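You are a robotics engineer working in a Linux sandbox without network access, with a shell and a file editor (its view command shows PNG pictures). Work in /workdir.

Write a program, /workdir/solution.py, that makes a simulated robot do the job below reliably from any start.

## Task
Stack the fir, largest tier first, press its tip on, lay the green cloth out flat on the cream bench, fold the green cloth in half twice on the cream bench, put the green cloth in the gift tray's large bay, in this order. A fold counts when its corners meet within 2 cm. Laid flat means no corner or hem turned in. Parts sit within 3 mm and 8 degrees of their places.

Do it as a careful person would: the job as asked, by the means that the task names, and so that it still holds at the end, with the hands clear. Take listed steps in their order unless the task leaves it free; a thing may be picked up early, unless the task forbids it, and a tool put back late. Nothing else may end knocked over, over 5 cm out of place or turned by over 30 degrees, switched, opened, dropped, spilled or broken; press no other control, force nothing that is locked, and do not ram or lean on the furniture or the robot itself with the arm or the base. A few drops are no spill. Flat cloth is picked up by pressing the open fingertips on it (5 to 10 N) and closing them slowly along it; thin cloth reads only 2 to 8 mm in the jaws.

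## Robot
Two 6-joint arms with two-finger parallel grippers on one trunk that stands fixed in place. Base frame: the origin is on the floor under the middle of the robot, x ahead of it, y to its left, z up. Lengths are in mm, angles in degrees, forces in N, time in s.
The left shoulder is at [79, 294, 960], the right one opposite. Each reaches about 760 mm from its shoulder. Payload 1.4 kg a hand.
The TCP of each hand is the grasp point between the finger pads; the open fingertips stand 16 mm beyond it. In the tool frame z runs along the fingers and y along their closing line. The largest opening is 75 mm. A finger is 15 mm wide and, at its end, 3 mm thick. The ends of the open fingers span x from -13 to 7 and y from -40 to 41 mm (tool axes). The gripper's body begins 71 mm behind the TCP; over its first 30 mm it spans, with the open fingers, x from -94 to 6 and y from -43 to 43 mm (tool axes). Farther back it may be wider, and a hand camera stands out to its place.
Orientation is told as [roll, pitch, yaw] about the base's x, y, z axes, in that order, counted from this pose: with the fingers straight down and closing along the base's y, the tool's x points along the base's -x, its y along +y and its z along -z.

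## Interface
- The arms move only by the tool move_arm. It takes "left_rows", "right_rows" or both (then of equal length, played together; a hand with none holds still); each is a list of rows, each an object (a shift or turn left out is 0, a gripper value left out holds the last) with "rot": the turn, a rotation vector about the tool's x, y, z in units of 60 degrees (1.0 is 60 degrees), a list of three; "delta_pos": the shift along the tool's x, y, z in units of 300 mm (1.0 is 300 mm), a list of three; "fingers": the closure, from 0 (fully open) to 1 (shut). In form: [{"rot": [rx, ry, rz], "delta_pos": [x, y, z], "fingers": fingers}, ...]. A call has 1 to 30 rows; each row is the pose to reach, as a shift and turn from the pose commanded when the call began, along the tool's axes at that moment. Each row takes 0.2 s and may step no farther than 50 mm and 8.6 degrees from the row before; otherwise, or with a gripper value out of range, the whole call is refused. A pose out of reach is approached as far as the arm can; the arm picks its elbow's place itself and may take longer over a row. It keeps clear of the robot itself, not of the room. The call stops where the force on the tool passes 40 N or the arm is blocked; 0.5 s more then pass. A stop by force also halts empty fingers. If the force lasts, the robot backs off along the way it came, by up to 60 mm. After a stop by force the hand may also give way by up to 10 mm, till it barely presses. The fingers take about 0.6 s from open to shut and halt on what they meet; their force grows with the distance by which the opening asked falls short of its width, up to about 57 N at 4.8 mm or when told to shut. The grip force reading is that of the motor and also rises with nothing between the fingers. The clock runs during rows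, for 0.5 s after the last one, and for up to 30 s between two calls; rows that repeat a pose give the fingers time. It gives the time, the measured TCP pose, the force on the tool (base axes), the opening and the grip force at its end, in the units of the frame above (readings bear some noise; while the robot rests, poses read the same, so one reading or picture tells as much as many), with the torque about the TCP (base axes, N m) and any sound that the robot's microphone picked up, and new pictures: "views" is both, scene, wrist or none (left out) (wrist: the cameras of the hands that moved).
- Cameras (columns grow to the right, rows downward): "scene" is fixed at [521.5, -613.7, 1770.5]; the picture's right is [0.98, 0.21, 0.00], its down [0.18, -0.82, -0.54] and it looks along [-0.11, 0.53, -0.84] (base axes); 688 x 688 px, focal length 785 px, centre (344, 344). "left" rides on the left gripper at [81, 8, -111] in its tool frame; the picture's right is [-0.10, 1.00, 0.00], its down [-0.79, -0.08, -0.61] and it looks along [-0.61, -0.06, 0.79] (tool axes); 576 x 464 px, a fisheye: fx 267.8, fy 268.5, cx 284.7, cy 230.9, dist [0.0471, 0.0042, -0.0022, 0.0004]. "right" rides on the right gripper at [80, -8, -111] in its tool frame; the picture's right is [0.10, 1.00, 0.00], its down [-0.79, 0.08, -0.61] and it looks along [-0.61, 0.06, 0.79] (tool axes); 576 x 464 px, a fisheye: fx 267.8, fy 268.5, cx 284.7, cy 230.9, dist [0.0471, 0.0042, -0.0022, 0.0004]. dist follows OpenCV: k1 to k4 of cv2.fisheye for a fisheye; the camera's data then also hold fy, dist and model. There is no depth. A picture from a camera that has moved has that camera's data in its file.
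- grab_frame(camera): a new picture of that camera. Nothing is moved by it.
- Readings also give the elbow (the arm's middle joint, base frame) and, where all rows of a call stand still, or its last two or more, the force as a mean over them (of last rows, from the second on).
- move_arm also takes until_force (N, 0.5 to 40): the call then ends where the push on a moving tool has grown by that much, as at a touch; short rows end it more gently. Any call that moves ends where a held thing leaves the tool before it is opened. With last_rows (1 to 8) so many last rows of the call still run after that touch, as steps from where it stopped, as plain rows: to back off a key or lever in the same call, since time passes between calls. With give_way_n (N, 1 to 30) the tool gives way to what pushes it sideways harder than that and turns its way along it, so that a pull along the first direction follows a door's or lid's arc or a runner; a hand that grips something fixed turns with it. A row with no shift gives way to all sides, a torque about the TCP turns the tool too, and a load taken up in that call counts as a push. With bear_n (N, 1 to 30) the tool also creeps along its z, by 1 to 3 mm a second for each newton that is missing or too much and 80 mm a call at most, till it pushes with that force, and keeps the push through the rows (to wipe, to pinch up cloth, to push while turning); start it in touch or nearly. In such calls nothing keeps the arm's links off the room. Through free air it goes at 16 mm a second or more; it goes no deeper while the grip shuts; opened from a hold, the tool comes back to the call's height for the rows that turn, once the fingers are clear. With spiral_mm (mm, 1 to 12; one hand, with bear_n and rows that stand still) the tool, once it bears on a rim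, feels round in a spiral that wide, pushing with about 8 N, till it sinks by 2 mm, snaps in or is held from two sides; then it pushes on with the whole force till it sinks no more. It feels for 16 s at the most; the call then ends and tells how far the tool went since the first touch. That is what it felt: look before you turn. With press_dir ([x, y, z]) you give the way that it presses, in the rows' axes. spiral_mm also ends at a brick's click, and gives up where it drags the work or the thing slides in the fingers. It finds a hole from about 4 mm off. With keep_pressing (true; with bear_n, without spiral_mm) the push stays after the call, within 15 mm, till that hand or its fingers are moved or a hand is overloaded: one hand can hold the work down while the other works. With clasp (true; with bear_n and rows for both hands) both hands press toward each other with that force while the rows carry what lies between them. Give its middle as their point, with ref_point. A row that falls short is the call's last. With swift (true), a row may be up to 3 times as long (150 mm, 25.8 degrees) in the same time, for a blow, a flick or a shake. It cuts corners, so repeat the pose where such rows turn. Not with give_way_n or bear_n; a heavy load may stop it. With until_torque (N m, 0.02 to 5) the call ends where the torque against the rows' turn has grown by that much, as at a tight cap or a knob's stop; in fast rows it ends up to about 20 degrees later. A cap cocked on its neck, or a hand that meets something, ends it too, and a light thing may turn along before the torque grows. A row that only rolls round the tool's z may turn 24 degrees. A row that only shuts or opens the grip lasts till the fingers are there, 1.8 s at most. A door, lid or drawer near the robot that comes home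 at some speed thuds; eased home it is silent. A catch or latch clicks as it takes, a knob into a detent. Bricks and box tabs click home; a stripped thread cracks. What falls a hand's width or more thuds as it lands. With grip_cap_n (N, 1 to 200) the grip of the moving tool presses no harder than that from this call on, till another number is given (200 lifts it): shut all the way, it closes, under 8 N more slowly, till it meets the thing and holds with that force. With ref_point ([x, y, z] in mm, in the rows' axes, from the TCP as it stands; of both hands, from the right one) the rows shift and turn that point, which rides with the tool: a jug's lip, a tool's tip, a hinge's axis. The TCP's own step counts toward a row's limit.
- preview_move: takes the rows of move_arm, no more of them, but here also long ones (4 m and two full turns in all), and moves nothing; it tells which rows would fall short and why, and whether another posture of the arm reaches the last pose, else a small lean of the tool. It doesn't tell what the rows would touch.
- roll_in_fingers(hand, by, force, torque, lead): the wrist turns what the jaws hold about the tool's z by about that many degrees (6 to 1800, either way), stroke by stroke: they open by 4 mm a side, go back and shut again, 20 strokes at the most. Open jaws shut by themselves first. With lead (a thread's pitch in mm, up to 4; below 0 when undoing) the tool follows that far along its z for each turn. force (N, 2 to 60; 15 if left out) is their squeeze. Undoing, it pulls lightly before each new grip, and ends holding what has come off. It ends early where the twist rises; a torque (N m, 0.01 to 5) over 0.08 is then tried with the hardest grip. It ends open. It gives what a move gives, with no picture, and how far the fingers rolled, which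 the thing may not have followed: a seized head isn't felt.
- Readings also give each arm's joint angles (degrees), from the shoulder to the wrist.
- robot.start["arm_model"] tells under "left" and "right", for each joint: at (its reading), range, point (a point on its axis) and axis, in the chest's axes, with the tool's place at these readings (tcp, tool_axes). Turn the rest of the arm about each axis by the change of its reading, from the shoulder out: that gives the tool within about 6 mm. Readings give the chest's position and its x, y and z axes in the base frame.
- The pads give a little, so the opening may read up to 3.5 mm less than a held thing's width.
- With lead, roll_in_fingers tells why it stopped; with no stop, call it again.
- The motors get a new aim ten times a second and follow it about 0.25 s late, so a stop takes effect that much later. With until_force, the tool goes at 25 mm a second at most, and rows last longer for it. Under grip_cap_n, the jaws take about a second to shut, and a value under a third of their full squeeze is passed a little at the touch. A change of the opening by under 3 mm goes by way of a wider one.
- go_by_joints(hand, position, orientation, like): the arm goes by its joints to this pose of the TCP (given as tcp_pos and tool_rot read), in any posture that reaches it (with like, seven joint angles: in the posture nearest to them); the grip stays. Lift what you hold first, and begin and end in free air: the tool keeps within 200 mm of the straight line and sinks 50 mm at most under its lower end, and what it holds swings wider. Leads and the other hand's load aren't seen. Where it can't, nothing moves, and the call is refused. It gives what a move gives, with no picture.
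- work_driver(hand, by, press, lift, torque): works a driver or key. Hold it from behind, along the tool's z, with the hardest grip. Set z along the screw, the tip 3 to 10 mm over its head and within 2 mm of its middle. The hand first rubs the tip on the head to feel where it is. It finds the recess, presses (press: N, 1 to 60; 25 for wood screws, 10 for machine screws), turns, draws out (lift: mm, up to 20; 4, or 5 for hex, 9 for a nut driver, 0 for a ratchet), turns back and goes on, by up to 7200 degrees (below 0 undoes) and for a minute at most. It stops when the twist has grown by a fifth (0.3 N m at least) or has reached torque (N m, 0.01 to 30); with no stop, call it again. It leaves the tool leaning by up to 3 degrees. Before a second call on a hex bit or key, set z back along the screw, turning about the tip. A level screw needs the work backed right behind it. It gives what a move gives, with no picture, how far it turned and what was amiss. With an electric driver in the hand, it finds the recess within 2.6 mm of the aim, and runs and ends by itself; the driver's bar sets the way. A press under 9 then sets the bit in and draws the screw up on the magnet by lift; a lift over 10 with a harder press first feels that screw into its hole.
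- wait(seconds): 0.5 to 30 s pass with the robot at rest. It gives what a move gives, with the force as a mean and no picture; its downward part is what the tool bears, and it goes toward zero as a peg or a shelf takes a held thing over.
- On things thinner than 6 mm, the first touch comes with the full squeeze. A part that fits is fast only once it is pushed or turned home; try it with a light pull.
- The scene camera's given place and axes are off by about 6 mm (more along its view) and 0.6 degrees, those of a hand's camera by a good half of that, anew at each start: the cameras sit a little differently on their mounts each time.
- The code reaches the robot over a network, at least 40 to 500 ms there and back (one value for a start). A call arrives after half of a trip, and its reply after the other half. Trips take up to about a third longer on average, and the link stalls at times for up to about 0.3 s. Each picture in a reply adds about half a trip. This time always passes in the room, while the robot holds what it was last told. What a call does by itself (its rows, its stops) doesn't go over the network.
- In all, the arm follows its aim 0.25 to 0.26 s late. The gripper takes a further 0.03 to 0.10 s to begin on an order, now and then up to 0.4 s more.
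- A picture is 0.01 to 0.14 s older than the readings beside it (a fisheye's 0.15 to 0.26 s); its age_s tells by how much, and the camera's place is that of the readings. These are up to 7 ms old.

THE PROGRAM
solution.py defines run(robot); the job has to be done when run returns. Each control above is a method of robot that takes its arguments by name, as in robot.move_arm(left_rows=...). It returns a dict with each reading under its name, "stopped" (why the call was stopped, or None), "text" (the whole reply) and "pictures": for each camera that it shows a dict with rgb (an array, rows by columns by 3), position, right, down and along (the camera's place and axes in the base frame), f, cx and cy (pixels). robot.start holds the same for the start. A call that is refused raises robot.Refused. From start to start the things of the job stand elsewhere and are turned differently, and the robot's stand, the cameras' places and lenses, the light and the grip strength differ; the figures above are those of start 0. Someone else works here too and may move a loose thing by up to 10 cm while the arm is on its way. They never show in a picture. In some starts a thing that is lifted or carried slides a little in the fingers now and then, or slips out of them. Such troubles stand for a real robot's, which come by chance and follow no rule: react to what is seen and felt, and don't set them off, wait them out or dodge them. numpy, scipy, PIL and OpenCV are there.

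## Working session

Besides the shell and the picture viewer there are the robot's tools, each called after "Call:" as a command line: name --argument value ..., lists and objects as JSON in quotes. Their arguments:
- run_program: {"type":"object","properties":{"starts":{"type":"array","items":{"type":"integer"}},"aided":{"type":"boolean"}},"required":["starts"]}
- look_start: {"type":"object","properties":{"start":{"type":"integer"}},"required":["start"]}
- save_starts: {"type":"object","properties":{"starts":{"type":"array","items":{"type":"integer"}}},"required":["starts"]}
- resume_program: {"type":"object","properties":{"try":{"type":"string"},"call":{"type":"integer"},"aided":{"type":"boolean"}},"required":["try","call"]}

Start 0 reads:
time_s: 0.0
left_tcp_pos: [342.4, 198.9, 967.8]
left_tool_rot: [0.4, -0.1, -0.1]
left_wrist_force: [-0.4, 0.1, 0.0]
left_ft_torque: [0.03, -0.02, -0.02]
left_grip_width: 75.0
left_gripper_force: 0.0
left_joint angles: [17.4, 15.2, 0.0, 90.0, 74.7, 90.4, 17.3]
left_elbow: [145.0, 273.2, 1214.9]
right_tcp_pos: [271.9, -442.9, 1013.3]
right_tool_rot: [-0.5, 0.0, -0.1]
right_wrist_force: [0.1, 0.1, 0.4]
right_ft_torque: [-0.05, -0.01, 0.01]
right_grip_width: 75.0
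right_gripper_force: 0.0
right_joint angles: [-28.9, 4.8, 0.0, 92.1, 82.9, 90.4, -28.8]
right_elbow: [97.0, -319.9, 1223.1]
chest position: [0.1, 0.1, 959.9]
chest axes: [[1.0, -0.0004, 0.0], [0.0004, 1.0, 0.0], [0.0, 0.0, 1.0]]
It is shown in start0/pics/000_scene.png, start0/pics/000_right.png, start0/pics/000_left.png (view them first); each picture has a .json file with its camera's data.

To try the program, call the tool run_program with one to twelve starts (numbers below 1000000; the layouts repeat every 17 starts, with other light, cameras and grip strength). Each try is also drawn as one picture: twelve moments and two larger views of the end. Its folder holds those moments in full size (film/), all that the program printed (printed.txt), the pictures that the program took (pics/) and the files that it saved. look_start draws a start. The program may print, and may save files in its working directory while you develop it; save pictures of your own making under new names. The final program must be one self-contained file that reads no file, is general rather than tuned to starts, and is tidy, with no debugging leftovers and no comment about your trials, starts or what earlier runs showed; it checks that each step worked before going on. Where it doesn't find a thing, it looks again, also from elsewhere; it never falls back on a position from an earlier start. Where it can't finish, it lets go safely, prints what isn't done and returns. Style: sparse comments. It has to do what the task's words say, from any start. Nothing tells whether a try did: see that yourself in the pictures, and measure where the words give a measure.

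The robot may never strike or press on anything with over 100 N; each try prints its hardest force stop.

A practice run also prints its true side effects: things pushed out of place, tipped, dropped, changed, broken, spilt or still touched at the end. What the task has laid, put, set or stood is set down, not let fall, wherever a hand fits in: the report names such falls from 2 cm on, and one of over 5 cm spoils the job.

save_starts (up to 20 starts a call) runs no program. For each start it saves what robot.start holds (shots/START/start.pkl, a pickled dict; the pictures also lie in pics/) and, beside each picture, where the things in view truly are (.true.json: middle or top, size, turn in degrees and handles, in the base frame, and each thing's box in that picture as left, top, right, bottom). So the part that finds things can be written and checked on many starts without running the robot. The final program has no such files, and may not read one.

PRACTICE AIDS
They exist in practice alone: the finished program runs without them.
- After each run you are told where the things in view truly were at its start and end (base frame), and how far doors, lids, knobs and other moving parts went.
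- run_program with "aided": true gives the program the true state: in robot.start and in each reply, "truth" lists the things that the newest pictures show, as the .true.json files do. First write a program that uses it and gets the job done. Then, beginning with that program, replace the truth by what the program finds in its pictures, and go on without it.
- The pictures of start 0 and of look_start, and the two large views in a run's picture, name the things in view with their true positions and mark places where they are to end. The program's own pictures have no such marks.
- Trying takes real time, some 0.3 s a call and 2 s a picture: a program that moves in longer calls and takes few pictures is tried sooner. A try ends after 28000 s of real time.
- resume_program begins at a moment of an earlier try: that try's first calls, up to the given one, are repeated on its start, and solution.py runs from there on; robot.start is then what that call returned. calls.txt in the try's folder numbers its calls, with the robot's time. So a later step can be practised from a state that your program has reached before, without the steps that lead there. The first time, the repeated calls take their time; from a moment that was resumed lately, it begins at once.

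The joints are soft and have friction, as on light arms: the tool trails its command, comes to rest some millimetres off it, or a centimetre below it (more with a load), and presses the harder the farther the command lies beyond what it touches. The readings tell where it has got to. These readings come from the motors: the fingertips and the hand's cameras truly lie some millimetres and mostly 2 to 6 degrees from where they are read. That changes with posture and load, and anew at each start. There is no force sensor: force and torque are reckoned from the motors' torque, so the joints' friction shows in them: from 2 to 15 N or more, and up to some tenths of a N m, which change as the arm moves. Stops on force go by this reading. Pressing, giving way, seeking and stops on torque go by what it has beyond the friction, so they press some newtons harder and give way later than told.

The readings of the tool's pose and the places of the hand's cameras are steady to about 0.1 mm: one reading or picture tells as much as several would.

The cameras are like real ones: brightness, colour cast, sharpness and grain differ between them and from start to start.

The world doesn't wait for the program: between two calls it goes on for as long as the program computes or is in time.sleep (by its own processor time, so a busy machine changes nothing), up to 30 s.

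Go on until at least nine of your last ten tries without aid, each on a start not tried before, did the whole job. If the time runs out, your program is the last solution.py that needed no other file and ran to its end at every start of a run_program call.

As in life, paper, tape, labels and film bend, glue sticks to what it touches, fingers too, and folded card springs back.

```bash
cd /workdir; ls -laR . | head -50; for f in start0/pics/*.json; do echo $f; cat $f; echo; done; nproc; free -g; python3 -c "import cv2, numpy, scipy; print(cv2.__version__, numpy.__version__, scipy.__version__)"; python3 --version; pip list 2>/dev/null
```

```text
.:
total 16
drwxr-xr-x  4 agent agent 4096 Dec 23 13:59 .
drwxr-xr-x 22 root  root  4096 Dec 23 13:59 ..
drwxr-xr-x  2 agent agent 4096 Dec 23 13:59 pics
drwxr-xr-x  3 agent agent 4096 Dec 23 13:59 start0

./pics:
total 8
drwxr-xr-x 2 agent agent 4096 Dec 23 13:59 .
drwxr-xr-x 4 agent agent 4096 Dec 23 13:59 ..

./start0:
total 12
drwxr-xr-x 3 agent agent 4096 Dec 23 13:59 .
drwxr-xr-x 4 agent agent 4096 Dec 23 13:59 ..
drwxr-xr-x 2 agent agent 4096 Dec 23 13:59 pics

./start0/pics:
total 1436
drwxr-xr-x 2 agent agent   4096 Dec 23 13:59 .
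drwxr-xr-x 3 agent agent   4096 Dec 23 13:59 ..
-rw-r--r-- 1 agent agent    273 Jan  1  1970 000_left.json
-rw-r--r-- 1 agent agent 341418 Jan  1  1970 000_left.png
-rw-r--r-- 1 agent agent    274 Jan  1  1970 000_right.json
-rw-r--r-- 1 agent agent 362770 Jan  1  1970 000_right.png
-rw-r--r-- 1 agent agent    196 Jan  1  1970 000_scene.json
-rw-r--r-- 1 agent agent 741105 Jan  1  1970 000_scene.png
start0/pics/000_left.json
{"position": [261.2, 207.3, 1077.9], "right": [0.0979, 0.9952, 0.0063], "down": [0.7854, -0.0811, 0.6136], "along": [0.6111, -0.0552, -0.7896], "f": 267.8, "cx": 284.7, "cy": 230.9, "fy": 268.5, "dist": [0.0471, 0.0042, -0.0022, 0.0004], "model": "fisheye", "age_s": 0.187}
start0/pics/000_right.json
{"position": [191.5, -449.6, 1123.4], "right": [-0.0974, 0.9952, -0.0085], "down": [0.7868, 0.0823, 0.6118], "along": [0.6096, 0.0529, -0.7909], "f": 267.8, "cx": 284.7, "cy": 230.9, "fy": 268.5, "dist": [0.0471, 0.0042, -0.0022, 0.0004], "model": "fisheye", "age_s": 0.169}
start0/pics/000_scene.json
{"position": [521.5, -613.7, 1770.5], "right": [0.9771, 0.2126, 0.0], "down": [0.1789, -0.8225, -0.5399], "along": [-0.1148, 0.5276, -0.8417], "f": 785.1, "cx": 344.0, "cy": 344.0, "age_s": 0.096}
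2
               total        used        free      shared  buff/cache   available
Mem:               3           0           3           0           0           3
Swap:              0           0           0
4.12.0 2.3.5 1.16.1
Python 3.13.15
```

View /workdir/start0/pics/000_scene.png

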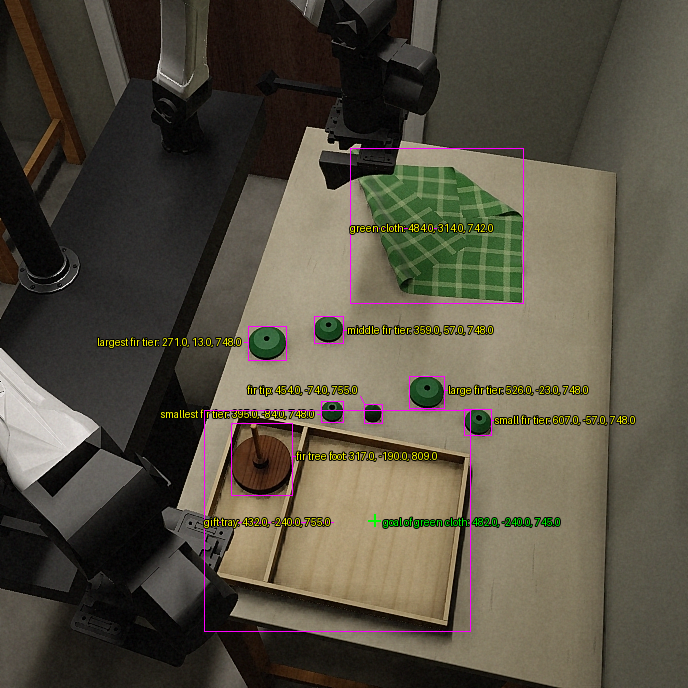

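View /workdir/start0/pics/000_right.png

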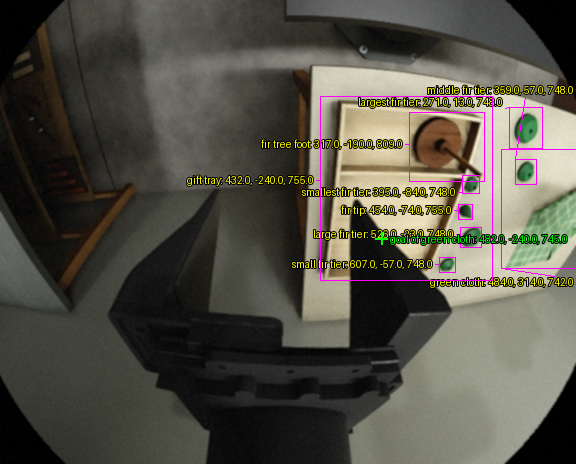

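View /workdir/start0/pics/000_left.png

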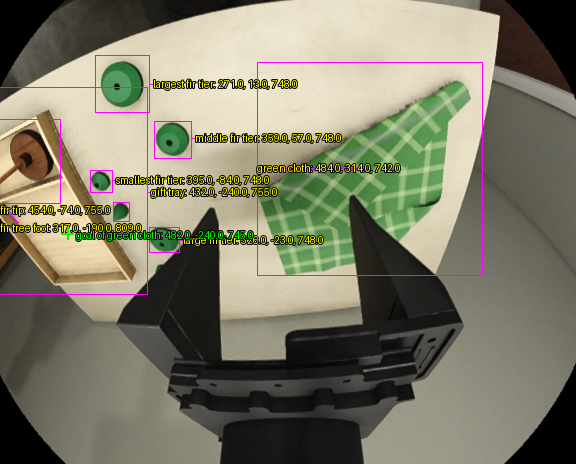

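Call:
save_starts --starts '[0,1,2,3,4,5,6,7,8,9,10,11,12,13,14,15,16]'

```text
shots/0: start.pkl, pics/000_scene.true.json, pics/000_right.true.json, pics/000_left.true.json
shots/1: start.pkl, pics/000_scene.true.json, pics/000_right.true.json, pics/000_left.true.json
shots/2: start.pkl, pics/000_scene.true.json, pics/000_right.true.json, pics/000_left.true.json
shots/3: start.pkl, pics/000_scene.true.json, pics/000_right.true.json, pics/000_left.true.json
shots/4: start.pkl, pics/000_scene.true.json, pics/000_right.true.json, pics/000_left.true.json
shots/5: start.pkl, pics/000_scene.true.json, pics/000_right.true.json, pics/000_left.true.json
shots/6: start.pkl, pics/000_scene.true.json, pics/000_right.true.json, pics/000_left.true.json
shots/7: start.pkl, pics/000_scene.true.json, pics/000_right.true.json, pics/000_left.true.json
shots/8: start.pkl, pics/000_scene.true.json, pics/000_right.true.json, pics/000_left.true.json
shots/9: start.pkl, pics/000_scene.true.json, pics/000_right.true.json, pics/000_left.true.json
shots/10: start.pkl, pics/000_scene.true.json, pics/000_right.true.json, pics/000_left.true.json
shots/11: start.pkl, pics/000_scene.true.json, pics/000_right.true.json, pics/000_left.true.json
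shots/12: start.pkl, pics/000_scene.true.json, pics/000_right.true.json, pics/000_left.true.json
shots/13: start.pkl, pics/000_scene.true.json, pics/000_right.true.json, pics/000_left.true.json
shots/14: start.pkl, pics/000_scene.true.json, pics/000_right.true.json, pics/000_left.true.json
shots/15: start.pkl, pics/000_scene.true.json, pics/000_right.true.json, pics/000_left.true.json
shots/16: start.pkl, pics/000_scene.true.json, pics/000_right.true.json, pics/000_left.true.json
```

```bash
cd /workdir; ls -R shots/0; cat shots/0/pics/000_scene.true.json; echo; python3 -c "
import pickle,pprint
d=pickle.load(open('shots/0/start.pkl','rb'))
for k,v in d.items():
    if k=='pictures':
        for c,p in v.items():
            print(c,{a:(b if a!='rgb' else b.shape) for a,b in p.items()})
    else: print(k,':',v)
"
```

```text
shots/0:
pics
start.pkl

shots/0/pics:
000_left.json
000_left.png
000_left.true.json
000_right.json
000_right.png
000_right.true.json
000_scene.json
000_scene.png
000_scene.true.json
{"time_s": 0.0, "things": [{"name": "largest fir tier", "centre": [271.0, 13.0, 748.0], "size": [58.0, 58.0, 17.0], "yaw": 148.0, "tilt": 0, "foot_top_z": [740.0, 757.0], "box": [248, 326, 286, 360]}, {"name": "large fir tier", "centre": [526.0, -23.0, 748.0], "size": [51.0, 51.0, 17.0], "yaw": -95.0, "tilt": 0, "foot_top_z": [740.0, 757.0], "box": [409, 376, 444, 408]}, {"name": "middle fir tier", "centre": [359.0, 57.0, 748.0], "size": [45.0, 45.0, 17.0], "yaw": -61.0, "tilt": 0, "foot_top_z": [740.0, 757.0], "box": [314, 316, 343, 343]}, {"name": "small fir tier", "centre": [607.0, -57.0, 748.0], "size": [38.0, 38.0, 17.0], "yaw": -74.0, "tilt": 0, "foot_top_z": [740.0, 757.0], "box": [464, 409, 491, 435]}, {"name": "smallest fir tier", "centre": [395.0, -84.0, 748.0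], "size": [32.0, 32.0, 17.0], "yaw": -167.0, "tilt": 0, "foot_top_z": [740.0, 757.0], "box": [321, 401, 343, 422]}, {"name": "fir tip", "centre": [454.0, -74.0, 755.0], "size": [26.0, 26.0, 31.0], "yaw": 111.0, "tilt": 0, "foot_top_z": [740.0, 771.0], "box": [364, 404, 382, 423]}, {"name": "green cloth", "centre": [484.0, 314.0, 742.0], "corners": [[454.0, 157.0, 751.0], [652.0, 175.0, 741.0], [617.0, 372.0, 741.0], [317.0, 445.0, 754.0]], "top_z": 758.0, "own_corners": [[339.0, 469.0, 741.0], [555.0, 278.0, 742.0], [652.0, 175.0, 741.0], [537.0, 334.0, 741.0]], "lies_open": 0.65, "box": [350, 148, 523, 303]}, {"name": "cream bench", "top": [507.0, 55.0, 740.0], "size": [890.0, 570.0], "yaw": -90.0}, {"name": "gift tray's large bay", "top": [482.0, -240.0, 745.0], "size": [224.0, 224.0], "yaw": -90.0}, {"name": "fir tree foot", "centre": [317.0, -190.0, 809.0], "size": [84.0, 84.0, 128.0], "yaw": -90.0, "tilt": 0, "foot_top_z": [745.0, 873.0], "box": [231, 423, 292, 495]}, {"name": "gift tray", "centre": [432.0, -240.0, 755.0], "size": [236.0, 336.0, 30.0], "yaw": -90.0, "tilt": 0, "foot_top_z": [740.0, 770.0], "box": [204, 410, 470, 631]}]}
stopped : None
text : time_s: 0.0
left_tcp_pos: [342.4, 198.9, 967.8]
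left_tool_rot: [0.4, -0.1, -0.1]
left_wrist_force: [-0.4, 0.1, 0.0]
left_ft_torque: [0.03, -0.02, -0.02]
left_grip_width: 75.0
left_gripper_force: 0.0
left_joint angles: [17.4, 15.2, 0.0, 90.0, 74.7, 90.4, 17.3]
left_elbow: [145.0, 273.2, 1214.9]
right_tcp_pos: [271.9, -442.9, 1013.3]
right_tool_rot: [-0.5, 0.0, -0.1]
right_wrist_force: [0.1, 0.1, 0.4]
right_ft_torque: [-0.05, -0.01, 0.01]
right_grip_width: 75.0
right_gripper_force: 0.0
right_joint angles: [-28.9, 4.8, 0.0, 92.1, 82.9, 90.4, -28.8]
right_elbow: [97.0, -319.9, 1223.1]
chest position: [0.1, 0.1, 959.9]
chest axes: [[1.0, -0.0004, 0.0], [0.0004, 1.0, 0.0], [0.0, 0.0, 1.0]]
time_s : 0.0
left_tcp_pos : [342.4, 198.9, 967.8]
left_tool_rot : [0.4, -0.1, -0.1]
left_wrist_force : [-0.4, 0.1, 0.0]
left_ft_torque : [0.03, -0.02, -0.02]
left_grip_width : 75.0
left_gripper_force : 0.0
left_joint angles : [17.4, 15.2, 0.0, 90.0, 74.7, 90.4, 17.3]
left_elbow : [145.0, 273.2, 1214.9]
right_tcp_pos : [271.9, -442.9, 1013.3]
right_tool_rot : [-0.5, 0.0, -0.1]
right_wrist_force : [0.1, 0.1, 0.4]
right_ft_torque : [-0.05, -0.01, 0.01]
right_grip_width : 75.0
right_gripper_force : 0.0
right_joint angles : [-28.9, 4.8, 0.0, 92.1, 82.9, 90.4, -28.8]
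right_elbow : [97.0, -319.9, 1223.1]
chest position : [0.1, 0.1, 959.9]
chest axes : [[1.0, -0.0004, 0.0], [0.0004, 1.0, 0.0], [0.0, 0.0, 1.0]]
scene {'position': array([ 521.5, -613.7, 1770.5]), 'right': array([0.9771, 0.2126, 0.    ]), 'down': array([ 0.1789, -0.8225, -0.5399]), 'along': array([-0.1148,  0.5276, -0.8417]), 'f': 785.1, 'cx': 344.0, 'cy': 344.0, 'age_s': 0.096, 'rgb': (688, 688, 3)}
right {'position': array([ 191.5, -449.6, 1123.4]), 'right': array([-0.0974,  0.9952, -0.0085]), 'down': array([0.7868, 0.0823, 0.6118]), 'along': array([ 0.6096,  0.0529, -0.7909]), 'f': 267.8, 'cx': 284.7, 'cy': 230.9, 'fy': 268.5, 'dist': array([ 0.0471,  0.0042, -0.0022,  0.0004]), 'model': 'fisheye', 'age_s': 0.169, 'rgb': (464, 576, 3)}
left {'position': array([ 261.2,  207.3, 1077.9]), 'right': array([0.0979, 0.9952, 0.0063]), 'down': array([ 0.7854, -0.0811,  0.6136]), 'along': array([ 0.6111, -0.0552, -0.7896]), 'f': 267.8, 'cx': 284.7, 'cy': 230.9, 'fy': 268.5, 'dist': array([ 0.0471,  0.0042, -0.0022,  0.0004]), 'model': 'fisheye', 'age_s': 0.187, 'rgb': (464, 576, 3)}
arm_model : {'left': {'at': [17.41, 15.22, 0.0, 90.03, 74.75, 90.4, 17.3], 'range': [[-148.0, 173.0], [-88.0, 118.0], [0.0, 0.0], [2.0, 175.0], [-88.0, 88.0], [2.0, 178.0], [-118.0, 118.0]], 'point': [[60.0, 300.0, -40.9], [79.1, 294.0, 0.0], [79.1, 294.0, 0.0], [145.2, 273.3, 254.7], [385.8, 197.8, 248.2], [423.5, 186.0, 174.2], [385.9, 198.1, 138.9]], 'axis': [[0.0, 0.0, -1.0], [0.2992, 0.9542, 0.0], [0.0, 0.0, 0.0], [0.2992, 0.9542, 0.0], [0.2992, 0.9542, 0.0], [0.9542, -0.2992, 0.0], [-0.0021, -0.0066, 1.0]], 'slides': [False, False, False, False, False, False, False], 'tcp': [342.2, 199.0, 7.8], 'tool_axes': [[-1.0, 0.0019, -0.0021], [0.0019, 1.0, 0.0066], [0.0021, 0.0066, -1.0]]}, 'right': {'at':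 [-28.9, 4.78, 0.0, 92.09, 82.9, 90.42, -28.81], 'range': [[-148.0, 173.0], [-88.0, 118.0], [0.0, 0.0], [2.0, 175.0], [-88.0, 88.0], [2.0, 178.0], [-118.0, 118.0]], 'point': [[60.0, -300.0, -40.9], [77.5, -309.6, 0.0], [77.5, -309.6, 0.0], [96.8, -320.3, 263.1], [316.0, -441.3, 293.3], [350.8, -460.5, 219.5], [316.3, -441.7, 184.0]], 'axis': [[0.0, 0.0, 1.0], [0.4832, 0.8755, 0.0], [0.0, 0.0, 0.0], [0.4832, 0.8755, 0.0], [0.4832, 0.8755, 0.0], [-0.8755, 0.4832, -0.004], [0.0, -0.0083, -1.0]], 'slides': [False, False, False, False, False, False, False], 'tcp': [272.3, -442.8, 53.1], 'tool_axes': [[-1.0, 0.0015, 0.0], [0.0015, 1.0, -0.0083], [0.0, -0.0083, -1.0]]}}
```

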